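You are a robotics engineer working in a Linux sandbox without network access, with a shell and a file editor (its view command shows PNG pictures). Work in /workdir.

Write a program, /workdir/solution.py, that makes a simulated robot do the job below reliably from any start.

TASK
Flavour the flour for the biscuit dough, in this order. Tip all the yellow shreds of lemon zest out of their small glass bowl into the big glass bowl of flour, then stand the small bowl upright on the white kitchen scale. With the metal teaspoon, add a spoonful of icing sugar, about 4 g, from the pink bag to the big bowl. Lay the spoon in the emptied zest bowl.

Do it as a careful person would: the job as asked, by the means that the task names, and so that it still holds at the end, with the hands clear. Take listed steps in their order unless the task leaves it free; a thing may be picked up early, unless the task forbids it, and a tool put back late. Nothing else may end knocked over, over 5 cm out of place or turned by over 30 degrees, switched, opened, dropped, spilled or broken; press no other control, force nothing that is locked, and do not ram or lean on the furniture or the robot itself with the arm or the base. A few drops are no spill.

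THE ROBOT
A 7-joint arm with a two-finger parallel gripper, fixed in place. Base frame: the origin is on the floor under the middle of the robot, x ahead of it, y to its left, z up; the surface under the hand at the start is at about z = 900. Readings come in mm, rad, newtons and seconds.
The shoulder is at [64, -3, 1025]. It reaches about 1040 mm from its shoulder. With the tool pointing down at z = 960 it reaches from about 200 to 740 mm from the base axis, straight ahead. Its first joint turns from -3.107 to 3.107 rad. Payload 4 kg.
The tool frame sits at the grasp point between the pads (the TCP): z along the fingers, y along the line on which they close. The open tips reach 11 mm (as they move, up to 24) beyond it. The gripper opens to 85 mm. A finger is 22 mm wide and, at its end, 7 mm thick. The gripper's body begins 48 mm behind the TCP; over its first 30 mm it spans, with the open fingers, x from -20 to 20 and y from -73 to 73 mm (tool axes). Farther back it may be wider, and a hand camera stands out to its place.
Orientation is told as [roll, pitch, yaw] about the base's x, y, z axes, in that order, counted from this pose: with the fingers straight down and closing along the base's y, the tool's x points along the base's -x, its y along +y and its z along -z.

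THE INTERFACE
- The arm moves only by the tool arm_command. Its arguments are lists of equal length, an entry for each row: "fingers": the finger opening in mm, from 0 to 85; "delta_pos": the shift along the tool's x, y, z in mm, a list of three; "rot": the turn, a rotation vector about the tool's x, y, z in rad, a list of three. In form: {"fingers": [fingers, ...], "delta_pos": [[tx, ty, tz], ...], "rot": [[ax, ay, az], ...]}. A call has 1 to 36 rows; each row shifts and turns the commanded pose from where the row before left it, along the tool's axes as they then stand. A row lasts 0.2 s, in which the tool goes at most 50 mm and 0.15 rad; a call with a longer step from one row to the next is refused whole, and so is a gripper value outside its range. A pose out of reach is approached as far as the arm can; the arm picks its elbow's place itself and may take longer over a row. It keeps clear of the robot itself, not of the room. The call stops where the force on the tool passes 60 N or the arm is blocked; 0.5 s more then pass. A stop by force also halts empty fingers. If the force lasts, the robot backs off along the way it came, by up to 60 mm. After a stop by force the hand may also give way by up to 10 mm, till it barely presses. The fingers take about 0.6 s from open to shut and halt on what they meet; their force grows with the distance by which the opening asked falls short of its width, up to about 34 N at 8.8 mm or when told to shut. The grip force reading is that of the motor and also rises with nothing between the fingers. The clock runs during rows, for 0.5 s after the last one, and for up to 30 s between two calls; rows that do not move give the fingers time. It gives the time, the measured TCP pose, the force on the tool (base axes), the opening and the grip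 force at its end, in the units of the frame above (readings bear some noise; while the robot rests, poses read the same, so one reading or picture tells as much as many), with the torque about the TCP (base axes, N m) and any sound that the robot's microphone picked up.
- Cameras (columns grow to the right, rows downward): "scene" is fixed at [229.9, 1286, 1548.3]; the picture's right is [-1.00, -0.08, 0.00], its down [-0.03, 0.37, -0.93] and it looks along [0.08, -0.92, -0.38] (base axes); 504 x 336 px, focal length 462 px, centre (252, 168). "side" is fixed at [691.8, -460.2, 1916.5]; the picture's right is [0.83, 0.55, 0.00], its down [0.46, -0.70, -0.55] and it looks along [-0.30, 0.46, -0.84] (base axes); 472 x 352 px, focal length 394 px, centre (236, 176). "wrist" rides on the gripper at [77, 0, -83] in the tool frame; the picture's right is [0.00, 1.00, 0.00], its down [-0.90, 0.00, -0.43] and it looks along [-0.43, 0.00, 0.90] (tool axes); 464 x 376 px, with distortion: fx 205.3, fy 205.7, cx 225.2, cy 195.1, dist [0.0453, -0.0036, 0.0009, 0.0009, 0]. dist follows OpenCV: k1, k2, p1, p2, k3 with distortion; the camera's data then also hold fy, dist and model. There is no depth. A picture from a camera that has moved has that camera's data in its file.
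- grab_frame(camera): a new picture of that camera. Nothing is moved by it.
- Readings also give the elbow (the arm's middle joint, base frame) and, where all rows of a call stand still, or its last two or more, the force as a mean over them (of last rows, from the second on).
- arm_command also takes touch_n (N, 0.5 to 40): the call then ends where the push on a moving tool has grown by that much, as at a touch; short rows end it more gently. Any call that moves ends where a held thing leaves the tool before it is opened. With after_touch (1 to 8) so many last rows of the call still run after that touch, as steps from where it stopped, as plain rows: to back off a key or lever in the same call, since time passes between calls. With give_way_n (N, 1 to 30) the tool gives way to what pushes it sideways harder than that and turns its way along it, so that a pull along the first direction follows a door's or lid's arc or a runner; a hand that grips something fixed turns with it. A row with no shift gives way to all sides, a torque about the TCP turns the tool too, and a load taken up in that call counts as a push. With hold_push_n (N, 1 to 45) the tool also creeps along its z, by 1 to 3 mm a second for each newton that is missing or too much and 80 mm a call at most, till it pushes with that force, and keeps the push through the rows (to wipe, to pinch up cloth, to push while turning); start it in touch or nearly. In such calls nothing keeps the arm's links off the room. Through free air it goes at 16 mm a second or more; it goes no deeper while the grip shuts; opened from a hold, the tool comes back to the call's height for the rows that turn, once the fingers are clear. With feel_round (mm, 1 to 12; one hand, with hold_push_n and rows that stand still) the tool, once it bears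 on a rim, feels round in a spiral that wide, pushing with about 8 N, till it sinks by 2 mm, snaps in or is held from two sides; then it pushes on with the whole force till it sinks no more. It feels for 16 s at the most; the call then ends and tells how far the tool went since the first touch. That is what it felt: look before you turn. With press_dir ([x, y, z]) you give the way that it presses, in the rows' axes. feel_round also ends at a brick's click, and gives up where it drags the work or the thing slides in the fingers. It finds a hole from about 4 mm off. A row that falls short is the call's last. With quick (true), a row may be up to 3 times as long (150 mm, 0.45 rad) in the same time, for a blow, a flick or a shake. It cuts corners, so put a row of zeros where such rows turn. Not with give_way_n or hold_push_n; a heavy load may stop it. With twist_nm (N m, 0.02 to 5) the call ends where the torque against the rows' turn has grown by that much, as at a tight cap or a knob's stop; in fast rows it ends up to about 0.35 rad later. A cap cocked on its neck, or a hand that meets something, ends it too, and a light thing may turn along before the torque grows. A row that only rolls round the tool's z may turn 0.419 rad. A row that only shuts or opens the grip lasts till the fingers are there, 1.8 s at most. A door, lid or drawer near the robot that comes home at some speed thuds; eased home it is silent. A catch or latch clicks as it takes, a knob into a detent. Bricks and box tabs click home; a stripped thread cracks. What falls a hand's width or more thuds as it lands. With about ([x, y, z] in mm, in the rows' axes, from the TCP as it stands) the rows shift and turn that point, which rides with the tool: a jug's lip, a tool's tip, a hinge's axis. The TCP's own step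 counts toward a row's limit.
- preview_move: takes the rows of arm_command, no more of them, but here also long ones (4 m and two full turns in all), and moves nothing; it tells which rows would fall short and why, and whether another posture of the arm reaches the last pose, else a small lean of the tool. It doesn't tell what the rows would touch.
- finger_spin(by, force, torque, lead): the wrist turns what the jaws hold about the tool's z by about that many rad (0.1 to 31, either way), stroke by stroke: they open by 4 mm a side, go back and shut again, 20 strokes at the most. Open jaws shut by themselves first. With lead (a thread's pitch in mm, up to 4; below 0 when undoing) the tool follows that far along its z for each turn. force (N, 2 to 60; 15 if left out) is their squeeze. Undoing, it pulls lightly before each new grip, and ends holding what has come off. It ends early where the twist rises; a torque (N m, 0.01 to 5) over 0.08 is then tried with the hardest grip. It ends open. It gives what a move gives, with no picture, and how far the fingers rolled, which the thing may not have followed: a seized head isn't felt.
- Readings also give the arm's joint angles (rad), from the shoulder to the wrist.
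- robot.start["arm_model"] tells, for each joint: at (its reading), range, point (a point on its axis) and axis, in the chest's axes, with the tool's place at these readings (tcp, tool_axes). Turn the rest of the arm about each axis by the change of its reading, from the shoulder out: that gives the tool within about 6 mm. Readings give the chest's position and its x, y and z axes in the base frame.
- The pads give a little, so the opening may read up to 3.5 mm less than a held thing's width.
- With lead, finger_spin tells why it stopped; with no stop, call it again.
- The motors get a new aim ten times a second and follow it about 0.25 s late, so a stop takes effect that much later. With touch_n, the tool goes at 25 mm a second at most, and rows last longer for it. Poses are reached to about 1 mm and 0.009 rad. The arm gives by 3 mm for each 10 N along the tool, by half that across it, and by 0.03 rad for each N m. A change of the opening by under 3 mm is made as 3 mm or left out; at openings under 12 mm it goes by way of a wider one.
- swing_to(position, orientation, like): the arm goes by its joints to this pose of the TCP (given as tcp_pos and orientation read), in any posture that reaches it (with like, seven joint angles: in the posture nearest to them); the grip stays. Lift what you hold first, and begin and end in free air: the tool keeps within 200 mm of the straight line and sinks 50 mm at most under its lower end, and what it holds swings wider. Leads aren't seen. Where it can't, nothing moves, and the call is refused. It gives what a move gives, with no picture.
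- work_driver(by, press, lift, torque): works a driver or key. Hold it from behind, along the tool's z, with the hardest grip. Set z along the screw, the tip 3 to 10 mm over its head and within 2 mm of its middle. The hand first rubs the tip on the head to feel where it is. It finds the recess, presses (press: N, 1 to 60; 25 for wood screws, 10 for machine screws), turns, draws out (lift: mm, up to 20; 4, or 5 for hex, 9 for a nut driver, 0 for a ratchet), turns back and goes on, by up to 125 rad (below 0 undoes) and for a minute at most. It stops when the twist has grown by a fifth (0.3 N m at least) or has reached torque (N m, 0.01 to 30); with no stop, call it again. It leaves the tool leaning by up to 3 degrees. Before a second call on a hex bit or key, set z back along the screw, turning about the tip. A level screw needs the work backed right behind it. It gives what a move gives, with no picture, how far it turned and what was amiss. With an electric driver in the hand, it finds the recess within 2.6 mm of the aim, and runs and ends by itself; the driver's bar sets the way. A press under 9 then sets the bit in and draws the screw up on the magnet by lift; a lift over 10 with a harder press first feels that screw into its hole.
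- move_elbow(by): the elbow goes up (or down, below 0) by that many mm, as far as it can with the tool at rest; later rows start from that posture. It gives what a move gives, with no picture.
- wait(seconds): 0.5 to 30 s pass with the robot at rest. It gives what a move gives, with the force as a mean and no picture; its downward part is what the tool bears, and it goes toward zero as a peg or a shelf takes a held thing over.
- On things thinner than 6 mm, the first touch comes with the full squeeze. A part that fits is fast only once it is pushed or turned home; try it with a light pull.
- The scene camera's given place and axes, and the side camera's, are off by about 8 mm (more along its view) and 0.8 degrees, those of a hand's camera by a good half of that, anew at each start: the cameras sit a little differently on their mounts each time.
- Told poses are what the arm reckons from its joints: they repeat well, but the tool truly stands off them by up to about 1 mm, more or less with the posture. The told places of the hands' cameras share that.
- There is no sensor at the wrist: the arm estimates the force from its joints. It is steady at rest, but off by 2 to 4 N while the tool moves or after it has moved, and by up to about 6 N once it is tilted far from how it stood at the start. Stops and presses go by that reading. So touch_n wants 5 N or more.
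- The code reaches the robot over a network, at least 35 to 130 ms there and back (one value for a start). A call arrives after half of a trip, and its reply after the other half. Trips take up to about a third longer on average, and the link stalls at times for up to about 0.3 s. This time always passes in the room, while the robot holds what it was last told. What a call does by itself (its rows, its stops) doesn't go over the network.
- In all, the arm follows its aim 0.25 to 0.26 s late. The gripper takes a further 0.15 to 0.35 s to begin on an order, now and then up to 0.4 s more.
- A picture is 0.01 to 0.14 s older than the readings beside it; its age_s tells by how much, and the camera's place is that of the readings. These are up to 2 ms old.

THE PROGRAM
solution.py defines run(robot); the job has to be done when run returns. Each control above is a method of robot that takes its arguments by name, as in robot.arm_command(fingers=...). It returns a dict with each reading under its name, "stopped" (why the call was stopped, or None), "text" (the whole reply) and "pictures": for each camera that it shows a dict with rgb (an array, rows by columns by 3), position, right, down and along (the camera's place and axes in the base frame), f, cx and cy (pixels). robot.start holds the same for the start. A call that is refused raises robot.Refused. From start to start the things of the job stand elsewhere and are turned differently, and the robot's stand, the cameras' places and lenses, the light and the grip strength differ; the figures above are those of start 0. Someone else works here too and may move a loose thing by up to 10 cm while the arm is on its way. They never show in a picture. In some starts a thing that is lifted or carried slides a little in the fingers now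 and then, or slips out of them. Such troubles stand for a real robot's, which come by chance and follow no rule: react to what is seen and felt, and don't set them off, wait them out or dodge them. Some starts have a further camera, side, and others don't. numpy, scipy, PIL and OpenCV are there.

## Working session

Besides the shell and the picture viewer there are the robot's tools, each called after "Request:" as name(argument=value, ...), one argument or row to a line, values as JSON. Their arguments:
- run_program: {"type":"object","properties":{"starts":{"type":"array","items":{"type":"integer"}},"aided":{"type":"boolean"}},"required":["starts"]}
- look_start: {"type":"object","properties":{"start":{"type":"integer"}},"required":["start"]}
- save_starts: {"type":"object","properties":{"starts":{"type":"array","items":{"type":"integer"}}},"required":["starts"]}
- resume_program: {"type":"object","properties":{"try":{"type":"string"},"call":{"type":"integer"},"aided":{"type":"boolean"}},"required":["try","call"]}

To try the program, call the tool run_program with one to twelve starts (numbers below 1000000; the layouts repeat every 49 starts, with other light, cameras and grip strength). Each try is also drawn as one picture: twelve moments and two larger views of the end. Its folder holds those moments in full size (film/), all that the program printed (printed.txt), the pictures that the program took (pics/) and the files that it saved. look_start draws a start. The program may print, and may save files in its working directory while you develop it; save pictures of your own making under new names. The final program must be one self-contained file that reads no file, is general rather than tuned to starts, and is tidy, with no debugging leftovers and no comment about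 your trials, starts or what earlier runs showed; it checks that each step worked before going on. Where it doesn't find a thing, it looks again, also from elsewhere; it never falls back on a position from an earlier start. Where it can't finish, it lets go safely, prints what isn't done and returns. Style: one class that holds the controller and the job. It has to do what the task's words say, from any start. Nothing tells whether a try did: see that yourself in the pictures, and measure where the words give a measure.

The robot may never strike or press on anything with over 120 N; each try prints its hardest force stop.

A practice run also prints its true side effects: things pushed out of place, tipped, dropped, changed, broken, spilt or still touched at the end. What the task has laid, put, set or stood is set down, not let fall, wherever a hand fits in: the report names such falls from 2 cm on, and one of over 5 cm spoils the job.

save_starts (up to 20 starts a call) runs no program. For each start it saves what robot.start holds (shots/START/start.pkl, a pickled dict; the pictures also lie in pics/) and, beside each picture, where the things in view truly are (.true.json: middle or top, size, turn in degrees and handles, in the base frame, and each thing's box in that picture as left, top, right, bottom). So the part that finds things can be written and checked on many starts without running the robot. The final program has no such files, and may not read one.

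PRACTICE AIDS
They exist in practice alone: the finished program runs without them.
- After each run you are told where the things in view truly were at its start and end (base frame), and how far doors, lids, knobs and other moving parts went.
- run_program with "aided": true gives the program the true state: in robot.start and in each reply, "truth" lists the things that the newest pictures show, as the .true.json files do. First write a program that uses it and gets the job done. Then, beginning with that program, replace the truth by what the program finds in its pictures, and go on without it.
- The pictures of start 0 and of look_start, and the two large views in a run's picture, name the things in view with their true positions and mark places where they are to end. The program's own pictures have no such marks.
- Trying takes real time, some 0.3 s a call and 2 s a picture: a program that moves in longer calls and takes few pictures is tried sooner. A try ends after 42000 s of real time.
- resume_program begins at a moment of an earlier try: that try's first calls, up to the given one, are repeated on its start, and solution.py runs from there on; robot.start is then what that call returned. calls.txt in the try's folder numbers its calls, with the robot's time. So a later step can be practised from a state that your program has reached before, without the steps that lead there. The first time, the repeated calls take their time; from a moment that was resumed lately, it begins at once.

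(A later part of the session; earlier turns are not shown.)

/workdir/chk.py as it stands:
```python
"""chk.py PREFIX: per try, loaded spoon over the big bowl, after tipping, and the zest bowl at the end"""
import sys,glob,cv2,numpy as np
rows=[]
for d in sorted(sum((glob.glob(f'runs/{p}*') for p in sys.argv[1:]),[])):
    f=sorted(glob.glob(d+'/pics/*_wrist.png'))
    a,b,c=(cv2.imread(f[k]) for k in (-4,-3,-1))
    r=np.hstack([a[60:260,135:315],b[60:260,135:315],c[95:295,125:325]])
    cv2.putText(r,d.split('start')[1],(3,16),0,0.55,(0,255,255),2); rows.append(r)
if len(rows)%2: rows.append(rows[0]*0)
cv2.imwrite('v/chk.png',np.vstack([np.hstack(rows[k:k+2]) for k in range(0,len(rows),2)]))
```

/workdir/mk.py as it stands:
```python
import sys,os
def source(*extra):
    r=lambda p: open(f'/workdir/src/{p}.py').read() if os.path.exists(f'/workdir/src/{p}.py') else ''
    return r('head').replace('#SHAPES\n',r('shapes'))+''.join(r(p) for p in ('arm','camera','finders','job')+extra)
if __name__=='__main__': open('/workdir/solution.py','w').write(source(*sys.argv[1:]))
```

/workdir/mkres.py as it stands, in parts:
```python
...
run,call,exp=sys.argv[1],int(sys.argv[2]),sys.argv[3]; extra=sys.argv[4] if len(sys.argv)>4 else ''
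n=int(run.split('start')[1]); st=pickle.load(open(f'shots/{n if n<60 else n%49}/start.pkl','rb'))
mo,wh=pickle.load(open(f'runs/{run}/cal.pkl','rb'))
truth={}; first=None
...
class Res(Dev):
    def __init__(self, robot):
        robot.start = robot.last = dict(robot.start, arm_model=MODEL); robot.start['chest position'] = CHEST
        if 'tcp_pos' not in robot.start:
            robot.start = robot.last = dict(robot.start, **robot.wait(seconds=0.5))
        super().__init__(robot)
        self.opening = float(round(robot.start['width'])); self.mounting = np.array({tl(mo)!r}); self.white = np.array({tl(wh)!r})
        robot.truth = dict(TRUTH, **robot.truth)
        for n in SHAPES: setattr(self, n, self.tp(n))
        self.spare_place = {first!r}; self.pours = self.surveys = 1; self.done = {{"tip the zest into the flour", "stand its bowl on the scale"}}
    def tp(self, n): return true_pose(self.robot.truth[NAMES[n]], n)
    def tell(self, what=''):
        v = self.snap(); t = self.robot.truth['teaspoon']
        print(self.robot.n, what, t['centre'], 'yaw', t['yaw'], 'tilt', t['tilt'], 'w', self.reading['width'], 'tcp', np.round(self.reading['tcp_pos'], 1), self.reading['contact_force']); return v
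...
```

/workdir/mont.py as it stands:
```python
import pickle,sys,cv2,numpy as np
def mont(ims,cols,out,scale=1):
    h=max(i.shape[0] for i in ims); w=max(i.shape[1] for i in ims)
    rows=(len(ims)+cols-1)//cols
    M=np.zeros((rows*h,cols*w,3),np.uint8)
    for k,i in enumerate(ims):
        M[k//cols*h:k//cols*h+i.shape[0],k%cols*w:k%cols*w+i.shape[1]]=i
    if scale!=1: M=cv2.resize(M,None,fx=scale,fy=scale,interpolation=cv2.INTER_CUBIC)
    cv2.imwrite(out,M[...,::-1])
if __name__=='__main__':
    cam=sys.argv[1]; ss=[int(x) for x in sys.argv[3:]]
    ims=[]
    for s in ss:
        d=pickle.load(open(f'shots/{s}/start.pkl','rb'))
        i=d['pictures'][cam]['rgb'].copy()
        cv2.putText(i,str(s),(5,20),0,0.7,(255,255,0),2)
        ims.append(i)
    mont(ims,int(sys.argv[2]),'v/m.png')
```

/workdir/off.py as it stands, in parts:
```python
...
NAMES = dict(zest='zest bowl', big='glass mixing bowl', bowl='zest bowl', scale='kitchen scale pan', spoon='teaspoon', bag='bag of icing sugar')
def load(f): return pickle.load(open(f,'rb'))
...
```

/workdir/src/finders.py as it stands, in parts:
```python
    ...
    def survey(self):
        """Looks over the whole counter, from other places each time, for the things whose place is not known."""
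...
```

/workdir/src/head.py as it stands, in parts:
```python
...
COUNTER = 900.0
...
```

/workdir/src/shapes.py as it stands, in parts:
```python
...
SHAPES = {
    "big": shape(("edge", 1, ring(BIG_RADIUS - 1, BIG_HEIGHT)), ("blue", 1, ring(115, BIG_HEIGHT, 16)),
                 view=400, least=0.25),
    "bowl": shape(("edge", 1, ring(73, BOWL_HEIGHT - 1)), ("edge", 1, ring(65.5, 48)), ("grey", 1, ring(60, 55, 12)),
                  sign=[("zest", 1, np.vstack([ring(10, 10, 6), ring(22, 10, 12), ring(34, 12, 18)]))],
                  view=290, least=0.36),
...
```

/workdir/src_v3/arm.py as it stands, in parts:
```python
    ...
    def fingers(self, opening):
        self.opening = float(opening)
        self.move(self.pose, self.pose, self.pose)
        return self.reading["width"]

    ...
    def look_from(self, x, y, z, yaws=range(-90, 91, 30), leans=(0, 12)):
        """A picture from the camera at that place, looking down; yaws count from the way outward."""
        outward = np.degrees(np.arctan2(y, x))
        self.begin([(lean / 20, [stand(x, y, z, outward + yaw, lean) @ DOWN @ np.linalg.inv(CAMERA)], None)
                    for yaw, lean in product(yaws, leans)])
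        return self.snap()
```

View /workdir/v/chk.png

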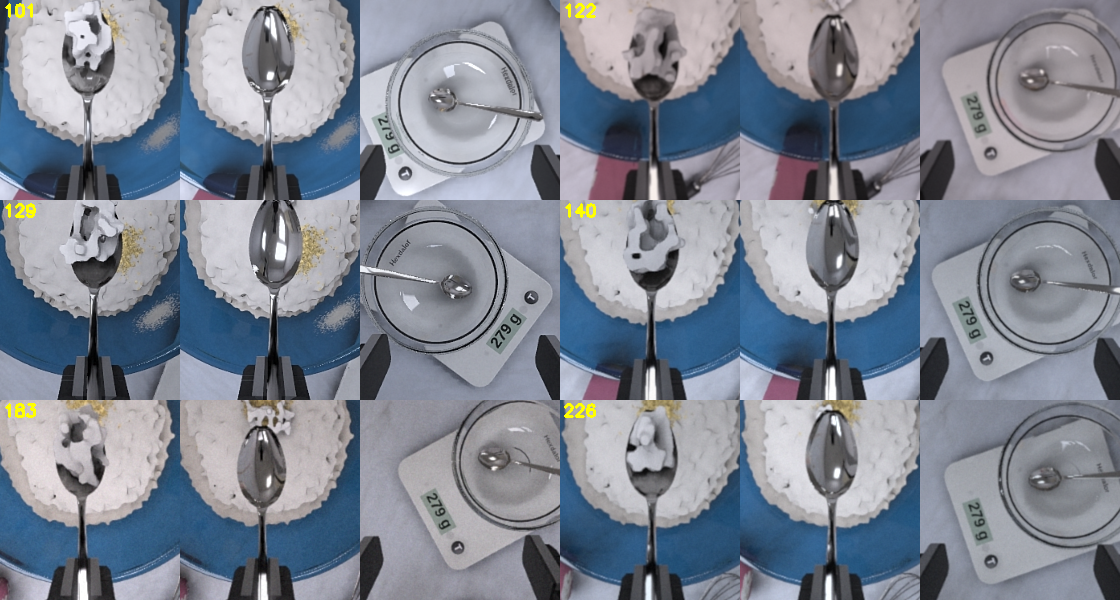

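Request:
run_program(
  starts=[267,317,370,421,473,523,580,631,681,731,783,786],
)

```text
start 267: the program ran to its end; ended at 249 s after 113 calls; force stops 0; side effects: none; picture: runs/034_start267/film.png
truly, at the start (base frame, mm): zest bowl middle [421.0, 269.0, 933.0], turned 102.0 degrees; glass mixing bowl middle [530.0, -80.0, 959.0], turned -90.0 degrees; kitchen scale pan top [703.0, 156.0, 918.0], turned -87.0 degrees; teaspoon middle [421.0, 422.0, 907.0], turned -160.0 degrees; bag of icing sugar middle [388.0, -275.0, 969.0], turned -172.0 degrees; kitchen scale tare button middle [602.0, 96.0, 919.0], slid to -0.0 (shut 0.0, open 2.0)
truly, at the end (base frame, mm): zest bowl middle [705.0, 159.0, 951.0], turned 44.0 degrees; glass mixing bowl middle [530.0, -80.0, 959.0], turned -90.0 degrees; kitchen scale pan top [703.0, 156.0, 918.0], turned -87.0 degrees; teaspoon middle [713.0, 173.0, 959.0], turned -120.0 degrees; bag of icing sugar middle [388.0, -275.0, 969.0], turned -172.0 degrees; kitchen scale middle [685.0, 155.0, 909.0], turned -87.0 degrees; kitchen scale tare button middle [602.0, 96.0, 919.0], slid to -0.0 (shut 0.0, open 2.0); pastry brush middle [700.0, 360.0, 906.0], turned -2.0 degrees; filling bowl middle [900.0, 100.0, 927.0], turned -90.0 degrees; icing bowl middle [905.0, 245.0, 927.0], turned -90.0 degrees; biscuit dough middle [650.0, 500.0, 912.0]; ring biscuit middle [848.0, 440.0, 909.0], turned -5.0 degrees; round biscuit middle [890.0, 416.0, 909.0], turned -90.0 degrees; ring biscuit middle [848.0, 490.0, 909.0], turned -22.0 degrees; biscuit plate middle [890.0, 465.0, 912.0], turned -90.0 degrees; lid middle [1080.0, 235.0, 1145.0], turned -80.0 degrees
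truly, parts that move: kitchen scale tare button slides from 0 (shut) to 2 (open) mm: -0 at the start, -0 to -0 on the way, -0 at the end; top baking unit drawer slides from 0 (shut) to 475 (open) mm: 0 at the start, 0 to 0 on the way, 0 at the end; right baking cupboard door turns from 0 (shut) to 108 (open) degrees: 0 at the start, 0 to 0 on the way, 0 at the end; cooker front left knob turns from 180 (shut) to 0 (open) degrees: 180 at the start, 180 to 180 on the way, 180 at the end
Done.

start 317: the program ran to its end; ended at 551 s after 292 calls; force stops 0; side effects: none; picture: runs/034_start317/film.png
truly, at the start (base frame, mm): zest bowl middle [440.0, 130.0, 933.0], turned -90.0 degrees; glass mixing bowl middle [530.0, -130.0, 959.0], turned -90.0 degrees; kitchen scale pan top [703.0, 106.0, 918.0], turned -87.0 degrees; teaspoon middle [382.0, 497.0, 907.0], turned -150.0 degrees; bag of icing sugar middle [390.0, -340.0, 969.0], turned -165.0 degrees; kitchen scale tare button middle [602.0, 45.0, 919.0], slid to -0.0 (shut 0.0, open 2.0)
truly, at the end (base frame, mm): zest bowl middle [722.0, 122.0, 951.0], turned -131.0 degrees; glass mixing bowl middle [530.0, -130.0, 959.0], turned -90.0 degrees; kitchen scale pan top [703.0, 106.0, 918.0], turned -87.0 degrees; teaspoon middle [542.0, 476.0, 910.0], turned 165.0 degrees; bag of icing sugar middle [390.0, -340.0, 969.0], turned -165.0 degrees; whisk middle [639.0, -403.0, 922.0], turned 62.0 degrees; butter chunk middle [812.0, -406.0, 921.0]; butter chunk middle [807.0, -467.0, 920.0]; butter chunk middle [865.0, -395.0, 922.0]; butter chunk middle [847.0, -441.0, 917.0]; butter plate middle [850.0, -441.0, 912.0], turned -90.0 degrees; butter chunk middle [885.0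, -438.0, 917.0]; butter chunk middle [867.0, -484.0, 918.0]; egg yolk middle [884.0, -236.0, 912.0]; yolk bowl middle [912.0, -252.0, 933.0], turned -20.0 degrees; egg yolk middle [925.0, -281.0, 912.0]
truly, parts that move: kitchen scale tare button slides from 0 (shut) to 2 (open) mm: -0 at the start, -0 to -0 on the way, -0 at the end; top baking unit drawer slides from 0 (shut) to 475 (open) mm: 0 at the start, 0 to 0 on the way, 0 at the end
Setback: the held thing left the tool; the commanded pose is now the measured one
Setback: the arm has no way to do that
Setback: the arm has no way to do that
Setback: the arm has no way to do that
Setback: the arm has no way to do that
Setback: the arm has no way to do that
Setback: the arm has no way to do that
Setback: the arm has no way to do that
Setback: the arm has no way to do that
Setback: the arm has no way to do that
Setback: the arm has no way to do that
Setback: the arm has no way to do that
Not done: add the sugar; lay the spoon in the bowl

start 370: the program ran to its end; ended at 386 s after 173 calls; force stops 0; side effects: none; picture: runs/034_start370/film.png
truly, at the start (base frame, mm): zest bowl middle [417.0, 158.0, 933.0], turned 84.0 degrees; glass mixing bowl middle [580.0, -80.0, 959.0], turned -90.0 degrees; kitchen scale pan top [753.0, 156.0, 918.0], turned -87.0 degrees; teaspoon middle [406.0, 331.0, 907.0], turned -30.0 degrees; bag of icing sugar middle [438.0, -292.0, 969.0], turned 105.0 degrees
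truly, at the end (base frame, mm): zest bowl middle [751.0, 155.0, 951.0], turned 12.0 degrees; glass mixing bowl middle [580.0, -80.0, 959.0], turned -90.0 degrees; kitchen scale pan top [753.0, 156.0, 918.0], turned -87.0 degrees; teaspoon middle [765.0, 146.0, 959.0], turned 137.0 degrees; bag of icing sugar middle [438.0, -292.0, 969.0], turned 105.0 degrees; kitchen scale tare button middle [652.0, 95.0, 919.0], slid to -0.0 (shut 0.0, open 2.0); kitchen scale middle [735.0, 155.0, 909.0], turned -87.0 degrees; pastry brush middle [750.0, 360.0, 906.0], turned -2.0 degrees; filling bowl middle [950.0, 100.0, 927.0], turned -90.0 degrees; icing bowl middle [955.0, 245.0, 927.0], turned -90.0 degrees; biscuit dough middle [700.0, 500.0, 912.0]
truly, parts that move: kitchen scale tare button slides from 0 (shut) to 2 (open) mm: -0 at the start, -0 to -0 on the way, -0 at the end; top baking unit drawer slides from 0 (shut) to 475 (open) mm: 0 at the start, 0 to 0 on the way, 0 at the end; right baking cupboard door turns from 0 (shut) to 108 (open) degrees: 0 at the start, 0 to 0 on the way, 0 at the end
Setback: some zest is still in its bowl
Setback: some zest is still in its bowl
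Done.

start 421: the program ran to its end; ended at 277 s after 125 calls; force stops 0; side effects: none; picture: runs/034_start421/film.png
truly, at the start (base frame, mm): zest bowl middle [440.0, 130.0, 933.0], turned -90.0 degrees; glass mixing bowl middle [530.0, -130.0, 959.0], turned -90.0 degrees; kitchen scale pan top [703.0, 106.0, 918.0], turned -87.0 degrees; teaspoon middle [445.0, 382.0, 907.0], turned -134.0 degrees; bag of icing sugar middle [478.0, -339.0, 969.0], turned 122.0 degrees
truly, at the end (base frame, mm): zest bowl middle [721.0, 128.0, 951.0], turned -133.0 degrees; glass mixing bowl middle [530.0, -130.0, 959.0], turned -90.0 degrees; kitchen scale pan top [703.0, 106.0, 918.0], turned -87.0 degrees; teaspoon middle [737.0, 138.0, 959.0], turned -151.0 degrees; bag of icing sugar middle [478.0, -339.0, 969.0], turned 122.0 degrees; kitchen scale middle [685.0, 105.0, 909.0], turned -87.0 degrees; kitchen scale tare button middle [602.0, 45.0, 919.0], slid to -0.0 (shut 0.0, open 2.0); pastry brush middle [700.0, 310.0, 906.0], turned -2.0 degrees; icing bowl middle [905.0, 195.0, 927.0], turned -90.0 degrees; filling bowl middle [900.0, 50.0, 927.0], turned -90.0 degrees; biscuit dough middle [650.0, 450.0, 912.0]; ring biscuit middle [848.0, 390.0, 909.0], turned -5.0 degrees; round biscuit middle [890.0, 366.0, 909.0], turned -90.0 degrees; ring biscuit middle [848.0, 439.0, 909.0], turned -22.0 degrees; biscuit plate middle [890.0, 415.0, 912.0], turned -90.0 degrees; round biscuit middle [932.0, 390.0, 909.0], turned -74.0 degrees
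truly, parts that move: kitchen scale tare button slides from 0 (shut) to 2 (open) mm: -0 at the start, -0 to -0 on the way, -0 at the end; top baking unit drawer slides from 0 (shut) to 475 (open) mm: 0 at the start, 0 to 0 on the way, 0 at the end; cooker front left knob turns from 180 (shut) to 0 (open) degrees: 180 at the start, 180 to 180 on the way, 180 at the end
Done.

start 473: the program ran to its end; ended at 233 s after 114 calls; force stops 0; side effects: none; picture: runs/034_start473/film.png
truly, at the start (base frame, mm): zest bowl middle [476.0, 48.0, 933.0], turned -179.0 degrees; glass mixing bowl middle [580.0, -180.0, 959.0], turned -90.0 degrees; kitchen scale pan top [753.0, 56.0, 918.0], turned -87.0 degrees; teaspoon middle [481.0, 404.0, 907.0], turned -79.0 degrees; bag of icing sugar middle [506.0, -390.0, 969.0], turned 72.0 degrees
truly, at the end (base frame, mm): zest bowl middle [765.0, 66.0, 951.0], turned 151.0 degrees; glass mixing bowl middle [580.0, -180.0, 959.0], turned -90.0 degrees; kitchen scale pan top [753.0, 56.0, 918.0], turned -87.0 degrees; teaspoon middle [776.0, 55.0, 959.0], turned 135.0 degrees; bag of icing sugar middle [506.0, -390.0, 969.0], turned 72.0 degrees; kitchen scale tare button middle [652.0, -5.0, 919.0], slid to -0.0 (shut 0.0, open 2.0); kitchen scale middle [735.0, 55.0, 909.0], turned -87.0 degrees; pastry brush middle [750.0, 260.0, 906.0], turned -2.0 degrees; filling bowl middle [950.0, 0.0, 927.0], turned -90.0 degrees; icing bowl middle [955.0, 145.0, 927.0], turned -90.0 degrees; biscuit dough middle [700.0, 400.0, 912.0]; ring biscuit middle [898.0, 340.0, 909.0], turned -5.0 degrees
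truly, parts that move: kitchen scale tare button slides from 0 (shut) to 2 (open) mm: -0 at the start, -0 to -0 on the way, -0 at the end; top baking unit drawer slides from 0 (shut) to 475 (open) mm: 0 at the start, 0 to 0 on the way, 0 at the end; cooker front left knob turns from 180 (shut) to 0 (open) degrees: 180 at the start, 180 to 180 on the way, 180 at the end
Done.

start 523: the program ran to its end; ended at 226 s after 110 calls; force stops 0; side effects: none; picture: runs/034_start523/film.png
truly, at the start (base frame, mm): zest bowl middle [359.0, 135.0, 933.0], turned -179.0 degrees; glass mixing bowl middle [530.0, -130.0, 959.0], turned -90.0 degrees; kitchen scale pan top [703.0, 106.0, 918.0], turned -87.0 degrees; teaspoon middle [519.0, 332.0, 907.0], turned -125.0 degrees; bag of icing sugar middle [453.0, -315.0, 969.0], turned -169.0 degrees; kitchen scale tare button middle [602.0, 45.0, 919.0], slid to -0.0 (shut 0.0, open 2.0)
truly, at the end (base frame, mm): zest bowl middle [710.0, 110.0, 951.0], turned 94.0 degrees; glass mixing bowl middle [530.0, -130.0, 959.0], turned -90.0 degrees; kitchen scale pan top [703.0, 106.0, 918.0], turned -87.0 degrees; teaspoon middle [724.0, 118.0, 959.0], turned -150.0 degrees; bag of icing sugar middle [453.0, -315.0, 969.0], turned -169.0 degrees; kitchen scale middle [685.0, 105.0, 909.0], turned -87.0 degrees; kitchen scale tare button middle [602.0, 45.0, 919.0], slid to -0.0 (shut 0.0, open 2.0); pastry brush middle [700.0, 310.0, 906.0], turned -2.0 degrees; filling bowl middle [900.0, 50.0, 927.0], turned -90.0 degrees; icing bowl middle [905.0, 195.0, 927.0], turned -90.0 degrees; biscuit dough middle [650.0, 450.0, 912.0]; ring biscuit middle [848.0, 390.0, 909.0], turned -5.0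 degrees; round biscuit middle [890.0, 366.0, 909.0], turned -90.0 degrees; ring biscuit middle [848.0, 439.0, 909.0], turned -22.0 degrees; biscuit plate middle [890.0, 415.0, 912.0], turned -90.0 degrees; lid middle [1080.0, 185.0, 1145.0], turned -80.0 degrees
truly, parts that move: kitchen scale tare button slides from 0 (shut) to 2 (open) mm: -0 at the start, -0 to -0 on the way, -0 at the end; top baking unit drawer slides from 0 (shut) to 475 (open) mm: 0 at the start, 0 to 0 on the way, 0 at the end; cooker front left knob turns from 180 (shut) to 0 (open) degrees: 180 at the start, 180 to 180 on the way, 180 at the end; second baking unit drawer slides from 0 (shut) to 475 (open) mm: 0 at the start, 0 to 0 on the way, 0 at the end
Done.

start 580: the program ran to its end; ended at 293 s after 131 calls; force stops 0; side effects: none; picture: runs/034_start580/film.png
truly, at the start (base frame, mm): zest bowl middle [440.0, 130.0, 933.0], turned -90.0 degrees; glass mixing bowl middle [530.0, -130.0, 959.0], turned -90.0 degrees; kitchen scale pan top [703.0, 106.0, 918.0], turned -87.0 degrees; teaspoon middle [466.0, 431.0, 907.0], turned 119.0 degrees; bag of icing sugar middle [345.0, -313.0, 969.0], turned -2.0 degrees; kitchen scale tare button middle [602.0, 45.0, 919.0], slid to -0.0 (shut 0.0, open 2.0)
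truly, at the end (base frame, mm): zest bowl middle [704.0, 107.0, 951.0], turned -148.0 degrees; glass mixing bowl middle [530.0, -130.0, 959.0], turned -90.0 degrees; kitchen scale pan top [703.0, 106.0, 918.0], turned -87.0 degrees; teaspoon middle [712.0, 121.0, 959.0], turned -120.0 degrees; bag of icing sugar middle [345.0, -313.0, 969.0], turned -2.0 degrees; kitchen scale middle [685.0, 105.0, 909.0], turned -87.0 degrees; kitchen scale tare button middle [602.0, 45.0, 919.0], slid to -0.0 (shut 0.0, open 2.0); pastry brush middle [700.0, 310.0, 906.0], turned -2.0 degrees; filling bowl middle [900.0, 50.0, 927.0], turned -90.0 degrees; icing bowl middle [905.0, 195.0, 927.0], turned -90.0 degrees; biscuit dough middle [650.0, 450.0, 912.0]; ring biscuit middle [848.0, 390.0, 909.0], turned -5.0 degrees; round biscuit middle [890.0, 366.0, 909.0], turned -90.0 degrees; ring biscuit middle [848.0, 439.0, 909.0], turned -22.0 degrees; biscuit plate middle [890.0, 415.0, 912.0], turned -90.0 degrees; lid middle [1080.0, 185.0, 1145.0], turned -80.0 degrees
truly, parts that move: kitchen scale tare button slides from 0 (shut) to 2 (open) mm: -0 at the start, -0 to -0 on the way, -0 at the end; top baking unit drawer slides from 0 (shut) to 475 (open) mm: 0 at the start, 0 to 0 on the way, 0 at the end; cooker front left knob turns from 180 (shut) to 0 (open) degrees: 180 at the start, 180 to 180 on the way, 180 at the end
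Done.

start 631: the program ran to its end; ended at 208 s after 104 calls; force stops 0; side effects: none; picture: runs/034_start631/film.png
truly, at the start (base frame, mm): zest bowl middle [440.0, 80.0, 933.0], turned -90.0 degrees; glass mixing bowl middle [530.0, -180.0, 959.0], turned -90.0 degrees; kitchen scale pan top [703.0, 56.0, 918.0], turned -87.0 degrees; teaspoon middle [416.0, 434.0, 907.0], turned 42.0 degrees; bag of icing sugar middle [481.0, -366.0, 969.0], turned -166.0 degrees; kitchen scale tare button middle [602.0, -5.0, 919.0], slid to -0.0 (shut 0.0, open 2.0)
truly, at the end (base frame, mm): zest bowl middle [708.0, 57.0, 951.0], turned -134.0 degrees; glass mixing bowl middle [530.0, -180.0, 959.0], turned -90.0 degrees; kitchen scale pan top [703.0, 56.0, 918.0], turned -87.0 degrees; teaspoon middle [721.0, 71.0, 960.0], turned -135.0 degrees; bag of icing sugar middle [481.0, -366.0, 969.0], turned -166.0 degrees; kitchen scale middle [685.0, 55.0, 909.0], turned -87.0 degrees; kitchen scale tare button middle [602.0, -5.0, 919.0], slid to -0.0 (shut 0.0, open 2.0); pastry brush middle [700.0, 260.0, 906.0], turned -2.0 degrees; filling bowl middle [900.0, 0.0, 927.0], turned -90.0 degrees; icing bowl middle [905.0, 145.0, 927.0], turned -90.0 degrees; biscuit dough middle [650.0, 400.0, 912.0]; ring biscuit middle [848.0, 340.0, 909.0], turned -5.0 degrees; round biscuit middle [890.0, 316.0, 909.0], turned -90.0 degrees; ring biscuit middle [848.0, 389.0, 909.0], turned -22.0 degrees; biscuit plate middle [890.0, 365.0, 912.0], turned -90.0 degrees; lid middle [1080.0, 135.0, 1145.0], turned -80.0 degrees
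truly, parts that move: kitchen scale tare button slides from 0 (shut) to 2 (open) mm: -0 at the start, -0 to -0 on the way, -0 at the end; top baking unit drawer slides from 0 (shut) to 475 (open) mm: 0 at the start, 0 to 0 on the way, 0 at the end; cooker front left knob turns from 180 (shut) to 0 (open) degrees: 180 at the start, 180 to 180 on the way, 180 at the end
Done.

start 681: the program ran to its end; ended at 295 s after 143 calls; force stops 0; side effects: none; picture: runs/034_start681/film.png
truly, at the start (base frame, mm): zest bowl middle [411.0, 108.0, 933.0], turned -92.0 degrees; glass mixing bowl middle [530.0, -130.0, 959.0], turned -90.0 degrees; kitchen scale pan top [703.0, 106.0, 918.0], turned -87.0 degrees; teaspoon middle [385.0, 477.0, 907.0], turned -171.0 degrees; bag of icing sugar middle [347.0, -345.0, 969.0], turned -150.0 degrees; kitchen scale tare button middle [602.0, 45.0, 919.0], slid to -0.0 (shut 0.0, open 2.0)
truly, at the end (base frame, mm): zest bowl middle [705.0, 106.0, 951.0], turned -148.0 degrees; glass mixing bowl middle [530.0, -130.0, 959.0], turned -90.0 degrees; kitchen scale pan top [703.0, 106.0, 918.0], turned -87.0 degrees; teaspoon middle [719.0, 93.0, 960.0], turned 135.0 degrees; bag of icing sugar middle [347.0, -345.0, 969.0], turned -150.0 degrees; kitchen scale tare button middle [602.0, 45.0, 919.0], slid to -0.0 (shut 0.0, open 2.0); kitchen scale middle [685.0, 105.0, 909.0], turned -87.0 degrees; filling bowl middle [900.0, 50.0, 927.0], turned -90.0 degrees; pastry brush middle [700.0, 310.0, 906.0], turned -2.0 degrees; icing bowl middle [905.0, 195.0, 927.0], turned -90.0 degrees; ring biscuit middle [848.0, 390.0, 909.0], turned -5.0 degrees; round biscuit middle [890.0, 366.0,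 909.0], turned -90.0 degrees; biscuit dough middle [650.0, 450.0, 912.0]; egg yolk middle [884.0, -236.0, 912.0]; open bag of flour middle [1075.0, 50.0, 994.0], turned -96.0 degrees; egg yolk middle [918.0, -221.0, 912.0]
truly, parts that move: kitchen scale tare button slides from 0 (shut) to 2 (open) mm: -0 at the start, -0 to -0 on the way, -0 at the end; top baking unit drawer slides from 0 (shut) to 475 (open) mm: 0 at the start, 0 to 0 on the way, 0 at the end; cooker front left knob turns from 180 (shut) to 0 (open) degrees: 180 at the start, 180 to 180 on the way, 180 at the end
Setback: the spoon has moved
Done.

start 731: the program ran to its end; ended at 470 s after 238 calls; force stops 0; side effects: none; picture: runs/034_start731/film.png
truly, at the start (base frame, mm): zest bowl middle [373.0, 188.0, 933.0], turned 167.0 degrees; glass mixing bowl middle [419.0, -94.0, 959.0], turned 2.0 degrees; kitchen scale pan top [703.0, 106.0, 918.0], turned -87.0 degrees; teaspoon middle [441.0, 457.0, 907.0], turned -128.0 degrees; bag of icing sugar middle [352.0, -328.0, 969.0], turned 44.0 degrees
truly, at the end (base frame, mm): zest bowl middle [707.0, 127.0, 951.0], turned 160.0 degrees; glass mixing bowl middle [419.0, -94.0, 959.0], turned 2.0 degrees; kitchen scale pan top [703.0, 106.0, 918.0], turned -87.0 degrees; teaspoon middle [721.0, 136.0, 959.0], turned -149.0 degrees; bag of icing sugar middle [352.0, -328.0, 969.0], turned 44.0 degrees; kitchen scale middle [685.0, 105.0, 909.0], turned -87.0 degrees; kitchen scale tare button middle [602.0, 45.0, 919.0], slid to -0.0 (shut 0.0, open 2.0); pastry brush middle [700.0, 310.0, 906.0], turned -2.0 degrees; icing bowl middle [905.0, 195.0, 927.0], turned -90.0 degrees; filling bowl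 middle [900.0, 50.0, 927.0], turned -90.0 degrees; biscuit dough middle [650.0, 450.0, 912.0]; ring biscuit middle [848.0, 390.0, 909.0], turned -5.0 degrees; round biscuit middle [890.0, 366.0, 909.0], turned -90.0 degrees; ring biscuit middle [848.0, 439.0, 909.0], turned -22.0 degrees; biscuit plate middle [890.0, 415.0, 912.0], turned -90.0 degrees; round biscuit middle [932.0, 390.0, 909.0], turned -74.0 degrees
truly, parts that move: kitchen scale tare button slides from 0 (shut) to 2 (open) mm: -0 at the start, -0 to -0 on the way, -0 at the end; top baking unit drawer slides from 0 (shut) to 475 (open) mm: 0 at the start, 0 to 0 on the way, 0 at the end
Setback: the arm has no way to do that
Setback: stopped in row 9: the held thing left the tool; the commanded pose is now the measured one
Done.

start 783: the program ran to its end; ended at 339 s after 172 calls; force stops 0; side effects: none; picture: runs/034_start783/film.png
truly, at the start (base frame, mm): zest bowl middle [440.0, 180.0, 933.0], turned -90.0 degrees; glass mixing bowl middle [530.0, -80.0, 959.0], turned -90.0 degrees; kitchen scale pan top [703.0, 156.0, 918.0], turned -87.0 degrees; teaspoon middle [518.0, 379.0, 907.0], turned -125.0 degrees; bag of icing sugar middle [397.0, -290.0, 969.0], turned 32.0 degrees
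truly, at the end (base frame, mm): zest bowl middle [706.0, 156.0, 951.0], turned -134.0 degrees; glass mixing bowl middle [530.0, -80.0, 959.0], turned -90.0 degrees; kitchen scale pan top [703.0, 156.0, 918.0], turned -87.0 degrees; teaspoon middle [717.0, 168.0, 959.0], turned -134.0 degrees; bag of icing sugar middle [397.0, -290.0, 969.0], turned 31.0 degrees; kitchen scale middle [685.0, 155.0, 909.0], turned -87.0 degrees; kitchen scale tare button middle [602.0, 96.0, 919.0], slid to -0.0 (shut 0.0, open 2.0); pastry brush middle [700.0, 360.0, 906.0], turned -2.0 degrees; filling bowl middle [900.0, 100.0, 927.0], turned -90.0 degrees; icing bowl middle [905.0, 245.0, 927.0], turned -90.0 degrees; biscuit dough middle [650.0, 500.0, 912.0]; ring biscuit middle [848.0, 440.0, 909.0], turned -5.0 degrees; round biscuit middle [890.0, 416.0, 909.0], turned -90.0 degrees; ring biscuit middle [848.0, 490.0, 909.0], turned -22.0 degrees; biscuit plate middle [890.0, 465.0, 912.0], turned -90.0 degrees
truly, parts that move: kitchen scale tare button slides from 0 (shut) to 2 (open) mm: -0 at the start, -0 to -0 on the way, -0 at the end; top baking unit drawer slides from 0 (shut) to 475 (open) mm: 0 at the start, 0 to 0 on the way, 0 at the end; cooker front left knob turns from 180 (shut) to 0 (open) degrees: 180 at the start, 180 to 180 on the way, 180 at the end
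Done.

start 786: the program ran to its end; ended at 346 s after 149 calls; force stops 0; side effects: none; picture: runs/034_start786/film.png
truly, at the start (base frame, mm): zest bowl middle [453.0, 198.0, 933.0], turned 4.0 degrees; glass mixing bowl middle [409.0, -48.0, 959.0], turned -89.0 degrees; kitchen scale pan top [703.0, 156.0, 918.0], turned -87.0 degrees; teaspoon middle [381.0, 382.0, 907.0], turned 54.0 degrees; bag of icing sugar middle [405.0, -289.0, 969.0], turned -94.0 degrees; kitchen scale tare button middle [602.0, 95.0, 919.0], slid to -0.0 (shut 0.0, open 2.0)
truly, at the end (base frame, mm): zest bowl middle [708.0, 174.0, 951.0], turned 28.0 degrees; glass mixing bowl middle [409.0, -48.0, 959.0], turned -89.0 degrees; kitchen scale pan top [703.0, 156.0, 918.0], turned -87.0 degrees; teaspoon middle [726.0, 164.0, 960.0], turned 149.0 degrees; bag of icing sugar middle [405.0, -289.0, 969.0], turned -94.0 degrees; kitchen scale tare button middle [602.0, 95.0, 919.0], slid to -0.0 (shut 0.0, open 2.0); kitchen scale middle [685.0, 155.0, 909.0], turned -87.0 degrees; filling bowl middle [900.0, 100.0, 927.0], turned -90.0 degrees; pastry brush middle [700.0, 360.0, 906.0], turned -2.0 degrees; icing bowl middle [905.0, 245.0, 927.0], turned -90.0 degrees; biscuit dough middle [650.0, 500.0, 912.0]; ring biscuit middle [848.0, 440.0, 909.0], turned -5.0 degrees; round biscuit middle [890.0, 416.0, 909.0], turned -90.0 degrees; lid middle [1080.0, 235.0, 1145.0], turned -80.0 degrees; egg yolk middle [884.0, -186.0, 912.0]; open bag of flour middle [1075.0, 100.0, 994.0], turned -96.0 degrees
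truly, parts that move: kitchen scale tare button slides from 0 (shut) to 2 (open) mm: -0 at the start, -0 to -0 on the way, -0 at the end; top baking unit drawer slides from 0 (shut) to 475 (open) mm: 0 at the start, 0 to 0 on the way, 0 at the end; right baking cupboard door turns from 0 (shut) to 108 (open) degrees: 0 at the start, 0 to 0 on the way, 0 at the end; cooker front left knob turns from 180 (shut) to 0 (open) degrees: 180 at the start, 180 to 180 on the way, 180 at the end; cooker back left knob turns from 180 (shut) to 0 (open) degrees: 180 at the start, 180 to 180 on the way, 180 at the end
Done.
```

```bash
cd /workdir && python chk.py 034_start267 034_start370 034_start4 034_start5 034_start6 034_start7 && sed -n '66,125p' runs/034_start317/calls.txt | awk '{printf "%s:%s ",$1,substr($4,1,4)}'; ls runs/034_start317/pics/*.png | xargs -n1 basename | sed 's/_wrist.png//' | tr '\n' ' '
```

```text
66:grab 67:arm_ 68:arm_ 69:arm_ 70:grab 71:arm_ 72:arm_ 73:grab 74:arm_ 75:swin 76:arm_ 77:swin 78:grab 79:arm_ 80:swin 81:grab 82:arm_ 83:arm_ 84:swin 85:swin 86:grab 87:swin 88:grab 89:swin 90:grab 91:swin 92:grab 93:swin 94:arm_ 95:grab 96:arm_ 97:swin 98:swin 99:arm_ 100:grab 101:arm_ 102:arm_ 103:arm_ 104:arm_ 105:arm_ 106:swin 107:swin 108:grab 109:arm_ 110:swin 111:grab 112:arm_ 113:swin 114:arm_ 115:grab 116:arm_ 117:swin 118:swin 119:arm_ 120:grab 121:arm_ 122:arm_ 123:arm_ 124:arm_ 125:arm_ 000_scene.png 000_side.png 000 004 006 009 011 015 020 026 033 042 051 063 067 071 077 084 089 092 098 102 108 110 112 115 118 124 133 137 141 147 155 158 162 168 176 179 184 188 196 200 204 209 217 221 225 229 237 241 245 249 258 261 265 271 278 282 286 290 299 302 306 312 319 322 326 331 
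```

View /workdir/v/chk.png

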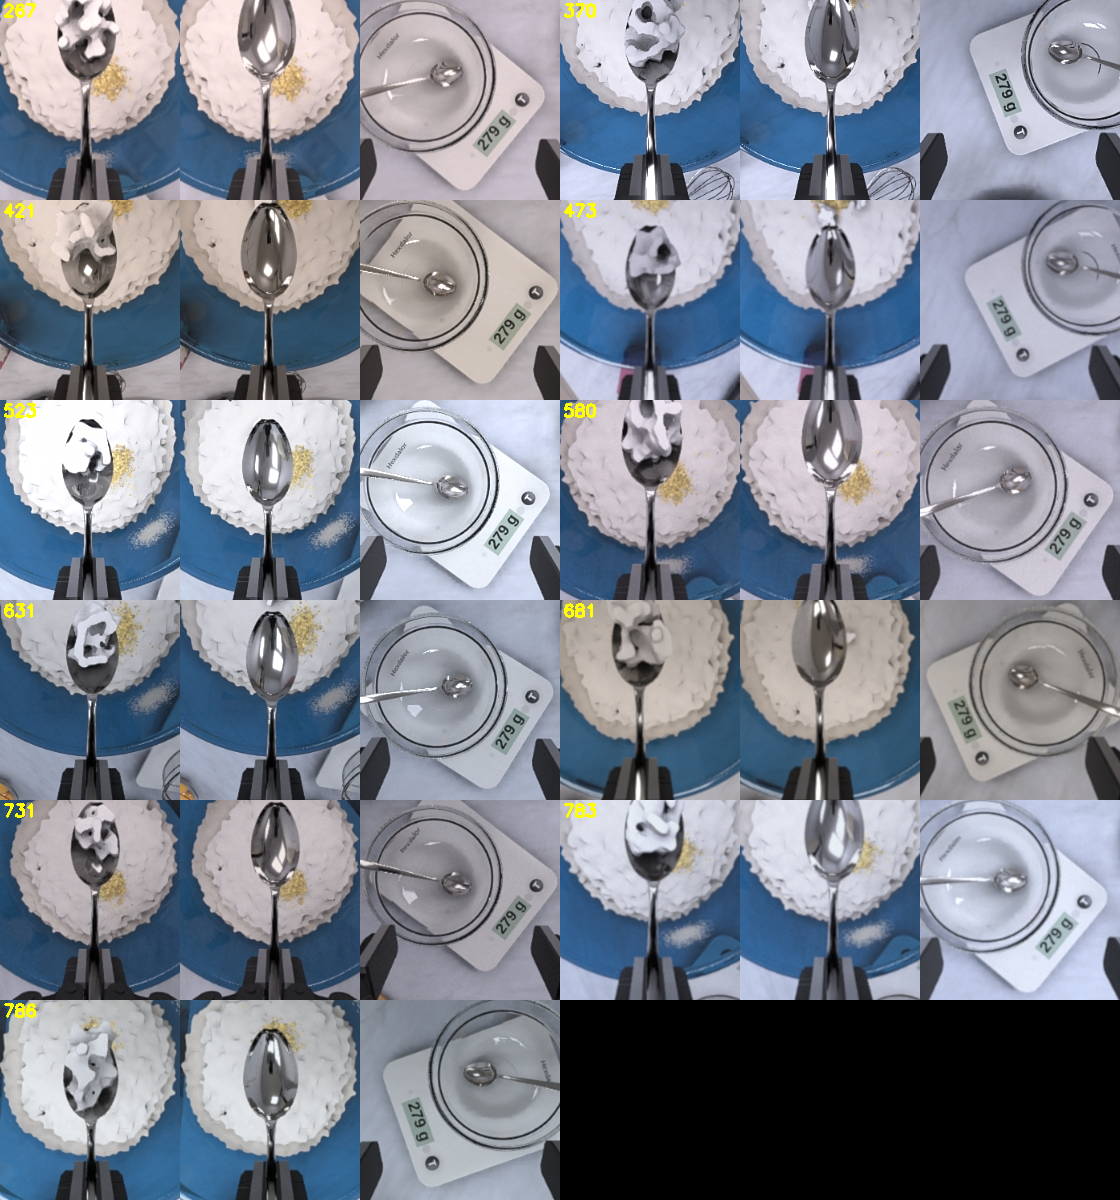

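```bash
cd /workdir && python - <<'E'
import cv2,numpy as np,glob
a=[cv2.imread(f'runs/034_start317/pics/{n}_wrist.png') for n in ('118','124')]
f=sorted(glob.glob('runs/034_start681/pics/*_wrist.png'))
print([x[-13:-10] for x in f])
a.append(cv2.imread(f[12]))
cv2.imwrite('v/a.png',np.hstack(a))
E
```

```text
['000', '004', '006', '009', '011', '015', '020', '026', '034', '043', '052', '064', '068', '072', '078', '085', '089', '097', '100', '106', '110', '125', '130', '135', '138', '144', '150', '152', '157', '161', '172']
```

View /workdir/v/a.png

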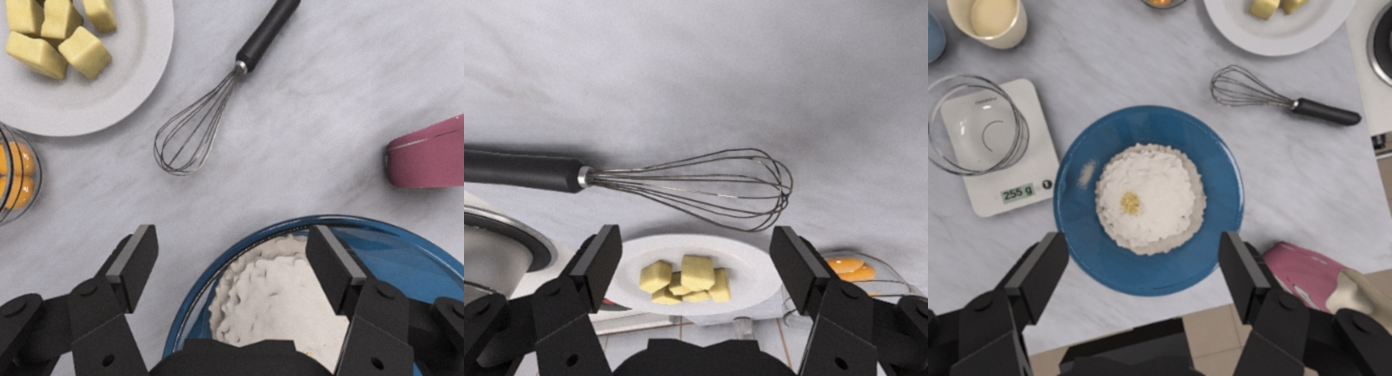

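```bash
cd /workdir && python - <<'E'
import cv2,numpy as np,glob
a=[cv2.imread(f'runs/034_start317/pics/{n}_wrist.png') for n in ('108','110','115')]
cv2.imwrite('v/a.png',np.hstack(a))
E
python mk.py aided
```

```text
(no output)
```

View /workdir/v/a.png

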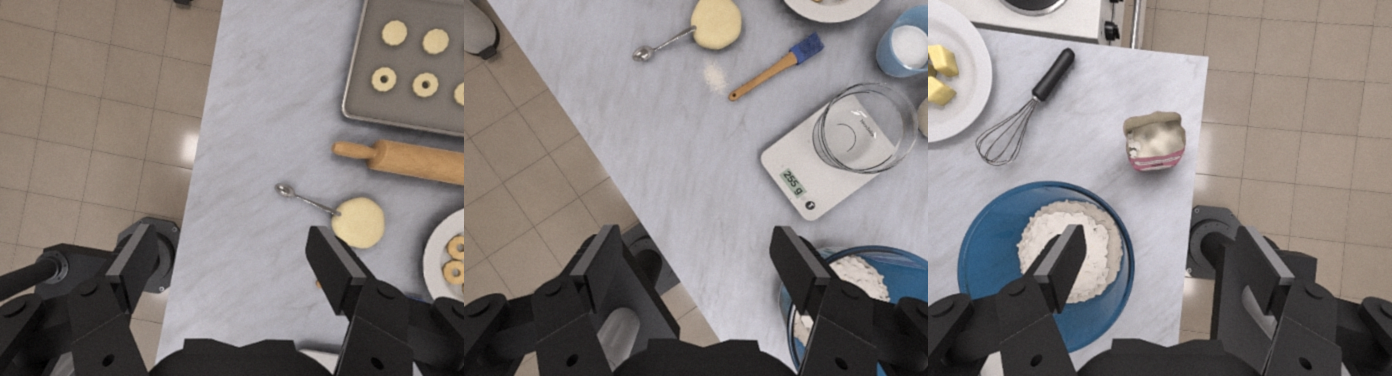

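```bash
cd /workdir && cat > t/wh.py <<'E'
import sys,json; sys.path.insert(0,'/workdir')
from off import *
from PIL import Image
def pic(run,n):
    j=json.load(open(f'runs/{run}/pics/{n}_wrist.json')); j['rgb']=np.array(Image.open(f'runs/{run}/pics/{n}_wrist.png').convert('RGB')); return j
print({k:v for k,v in pic('034_start317','108').items() if k!='rgb'})
E
python t/wh.py; sed -n '1,12p' runs/034_start317/calls.txt | tr '\n' ';'; python mkres.py 2>/dev/null; cat > src/x_look.py <<'E'
def experiment(self):
    self.fingers(85); self.survey(); self.tell('after')
    for n in SHAPES:
        if n != 'spoon': setattr(self, n, self.tp(n))
    self.spoon = None; self.survey()
    self.spoon = self.tp('spoon')
    for d in (0, 40): self.look_from(self.spoon[0, 3] + d, self.spoon[1, 3] - d, COUNTER + 270)
    for d in (0, 40): self.look_from(639 + d, -403 + d, COUNTER + 270)
    self.look_from(600, -330, COUNTER + 270)
    self.look_from(*self.spoon[:2, 3], COUNTER + 270); self.tell('end')
E
python - <<'E'
import re
s=open('/workdir/mkres.py').read()
s=s.replace("mo,wh=pickle.load(open(f'runs/{run}/cal.pkl','rb'))","mo,wh=pickle.load(open(f'runs/{run}/cal.pkl','rb')) if os.path.exists(f'runs/{run}/cal.pkl') else (np.eye(4),np.full(3,170.))")
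s=s.replace("for n in SHAPES: setattr(self, n, self.tp(n))\n        self.spare","for n in SHAPES: setattr(self, n, self.tp(n) if NAMES[n] in robot.truth else None)\n        self.spare")
s=s.replace("st=pickle.load(open(f'shots/{n if n<60 else n%49}/start.pkl','rb'))","st=pickle.load(open(f'shots/{n if os.path.exists(f\"shots/{n}\") else n%49}/start.pkl','rb'))")
open('/workdir/mkres.py','w').write(s)
E
```

```text
{'position': [378.1, 460.3, 1330.6], 'right': [0.9841, 0.1779, 0.0017], 'down': [0.1779, -0.9841, 0.0038], 'along': [0.0023, -0.0035, -1.0], 'f': 205.3, 'cx': 225.2, 'cy': 195.1, 'fy': 205.7, 'dist': [0.0453, -0.0036, 0.0009, 0.0009, 0], 'model': 'radial', 'age_s': 0.048}
1 1.1 s arm_command;2 6.8 s swing_to;3 6.8 s grab_frame;4 8.9 s swing_to;5 9.0 s grab_frame;6 12.6 s swing_to;7 12.6 s grab_frame;8 16.6 s swing_to;9 16.7 s grab_frame;10 27.6 s arm_command;11 29.4 s swing_to;12 29.4 s grab_frame;
```

Request:
save_starts(
  starts=[317],
)

```text
shots/317: start.pkl, pics/000_scene.true.json, pics/000_wrist.true.json, pics/000_side.true.json
```

```bash
cd /workdir && python mkres.py 034_start317 82 x_look
```

```text
(no output)
```

Request:
resume_program(
  try="034_start317",
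  call=82,
  aided=true,
)

```text
start 317: the program ran to its end; ended at 235 s after 49 calls; force stops 0; side effects: none; picture: runs/036_start317/film.png
truly, at the start (base frame, mm): zest bowl middle [440.0, 130.0, 933.0], turned -90.0 degrees; glass mixing bowl middle [530.0, -130.0, 959.0], turned -90.0 degrees; kitchen scale pan top [703.0, 106.0, 918.0], turned -87.0 degrees; teaspoon middle [382.0, 497.0, 907.0], turned -150.0 degrees; bag of icing sugar middle [390.0, -340.0, 969.0], turned -165.0 degrees; kitchen scale tare button middle [602.0, 45.0, 919.0], slid to -0.0 (shut 0.0, open 2.0)
truly, at the end (base frame, mm): zest bowl middle [722.0, 122.0, 951.0], turned -131.0 degrees; glass mixing bowl middle [530.0, -130.0, 959.0], turned -90.0 degrees; kitchen scale pan top [703.0, 106.0, 918.0], turned -87.0 degrees; teaspoon middle [542.0, 476.0, 910.0], turned 165.0 degrees; bag of icing sugar middle [390.0, -340.0, 969.0], turned -165.0 degrees; biscuit dough middle [650.0, 450.0, 912.0]; unbaked ring biscuit middle [645.0, 740.0, 906.0], turned -67.0 degrees; rolling pin middle [775.0, 585.0, 928.0], turned 0.0 degrees; pastry brush middle [700.0, 310.0, 906.0], turned -2.0 degrees; unbaked ring biscuit middle [725.0, 742.0, 906.0], turned -21.0 degrees; unbaked round biscuit middle [645.0, 830.0, 906.0], turned -90.0 degrees; ring biscuit middle [848.0, 439.0, 909.0], turned -22.0 degrees; ring biscuit middle [848.0, 390.0, 909.0], turned -5.0 degrees; baking tray middle [765.0, 785.0, 909.0], turned 0.0 degrees; unbaked ring biscuit middle [805.0, 738.0, 906.0], turned 25.0 degrees; unbaked round biscuit middle [725.0, 826.0, 906.0], turned -44.0 degrees
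truly, parts that move: kitchen scale tare button slides from 0 (shut) to 2 (open) mm: -0 at the start, -0 to -0 on the way, -0 at the end; top baking unit drawer slides from 0 (shut) to 475 (open) mm: 0 at the start, 0 to 0 on the way, 0 at the end
12 after [542.0, 476.0, 910.0] yaw 165.0 tilt 174 w 85.2 tcp [ 444.9 -313.8 1221.9] [1.7, 1.6, -0.8]
49 end [542.0, 476.0, 910.0] yaw 165.0 tilt 174 w 85.2 tcp [ 464.1  497.1 1061.9] [0.1, 0.9, 1.0]
```

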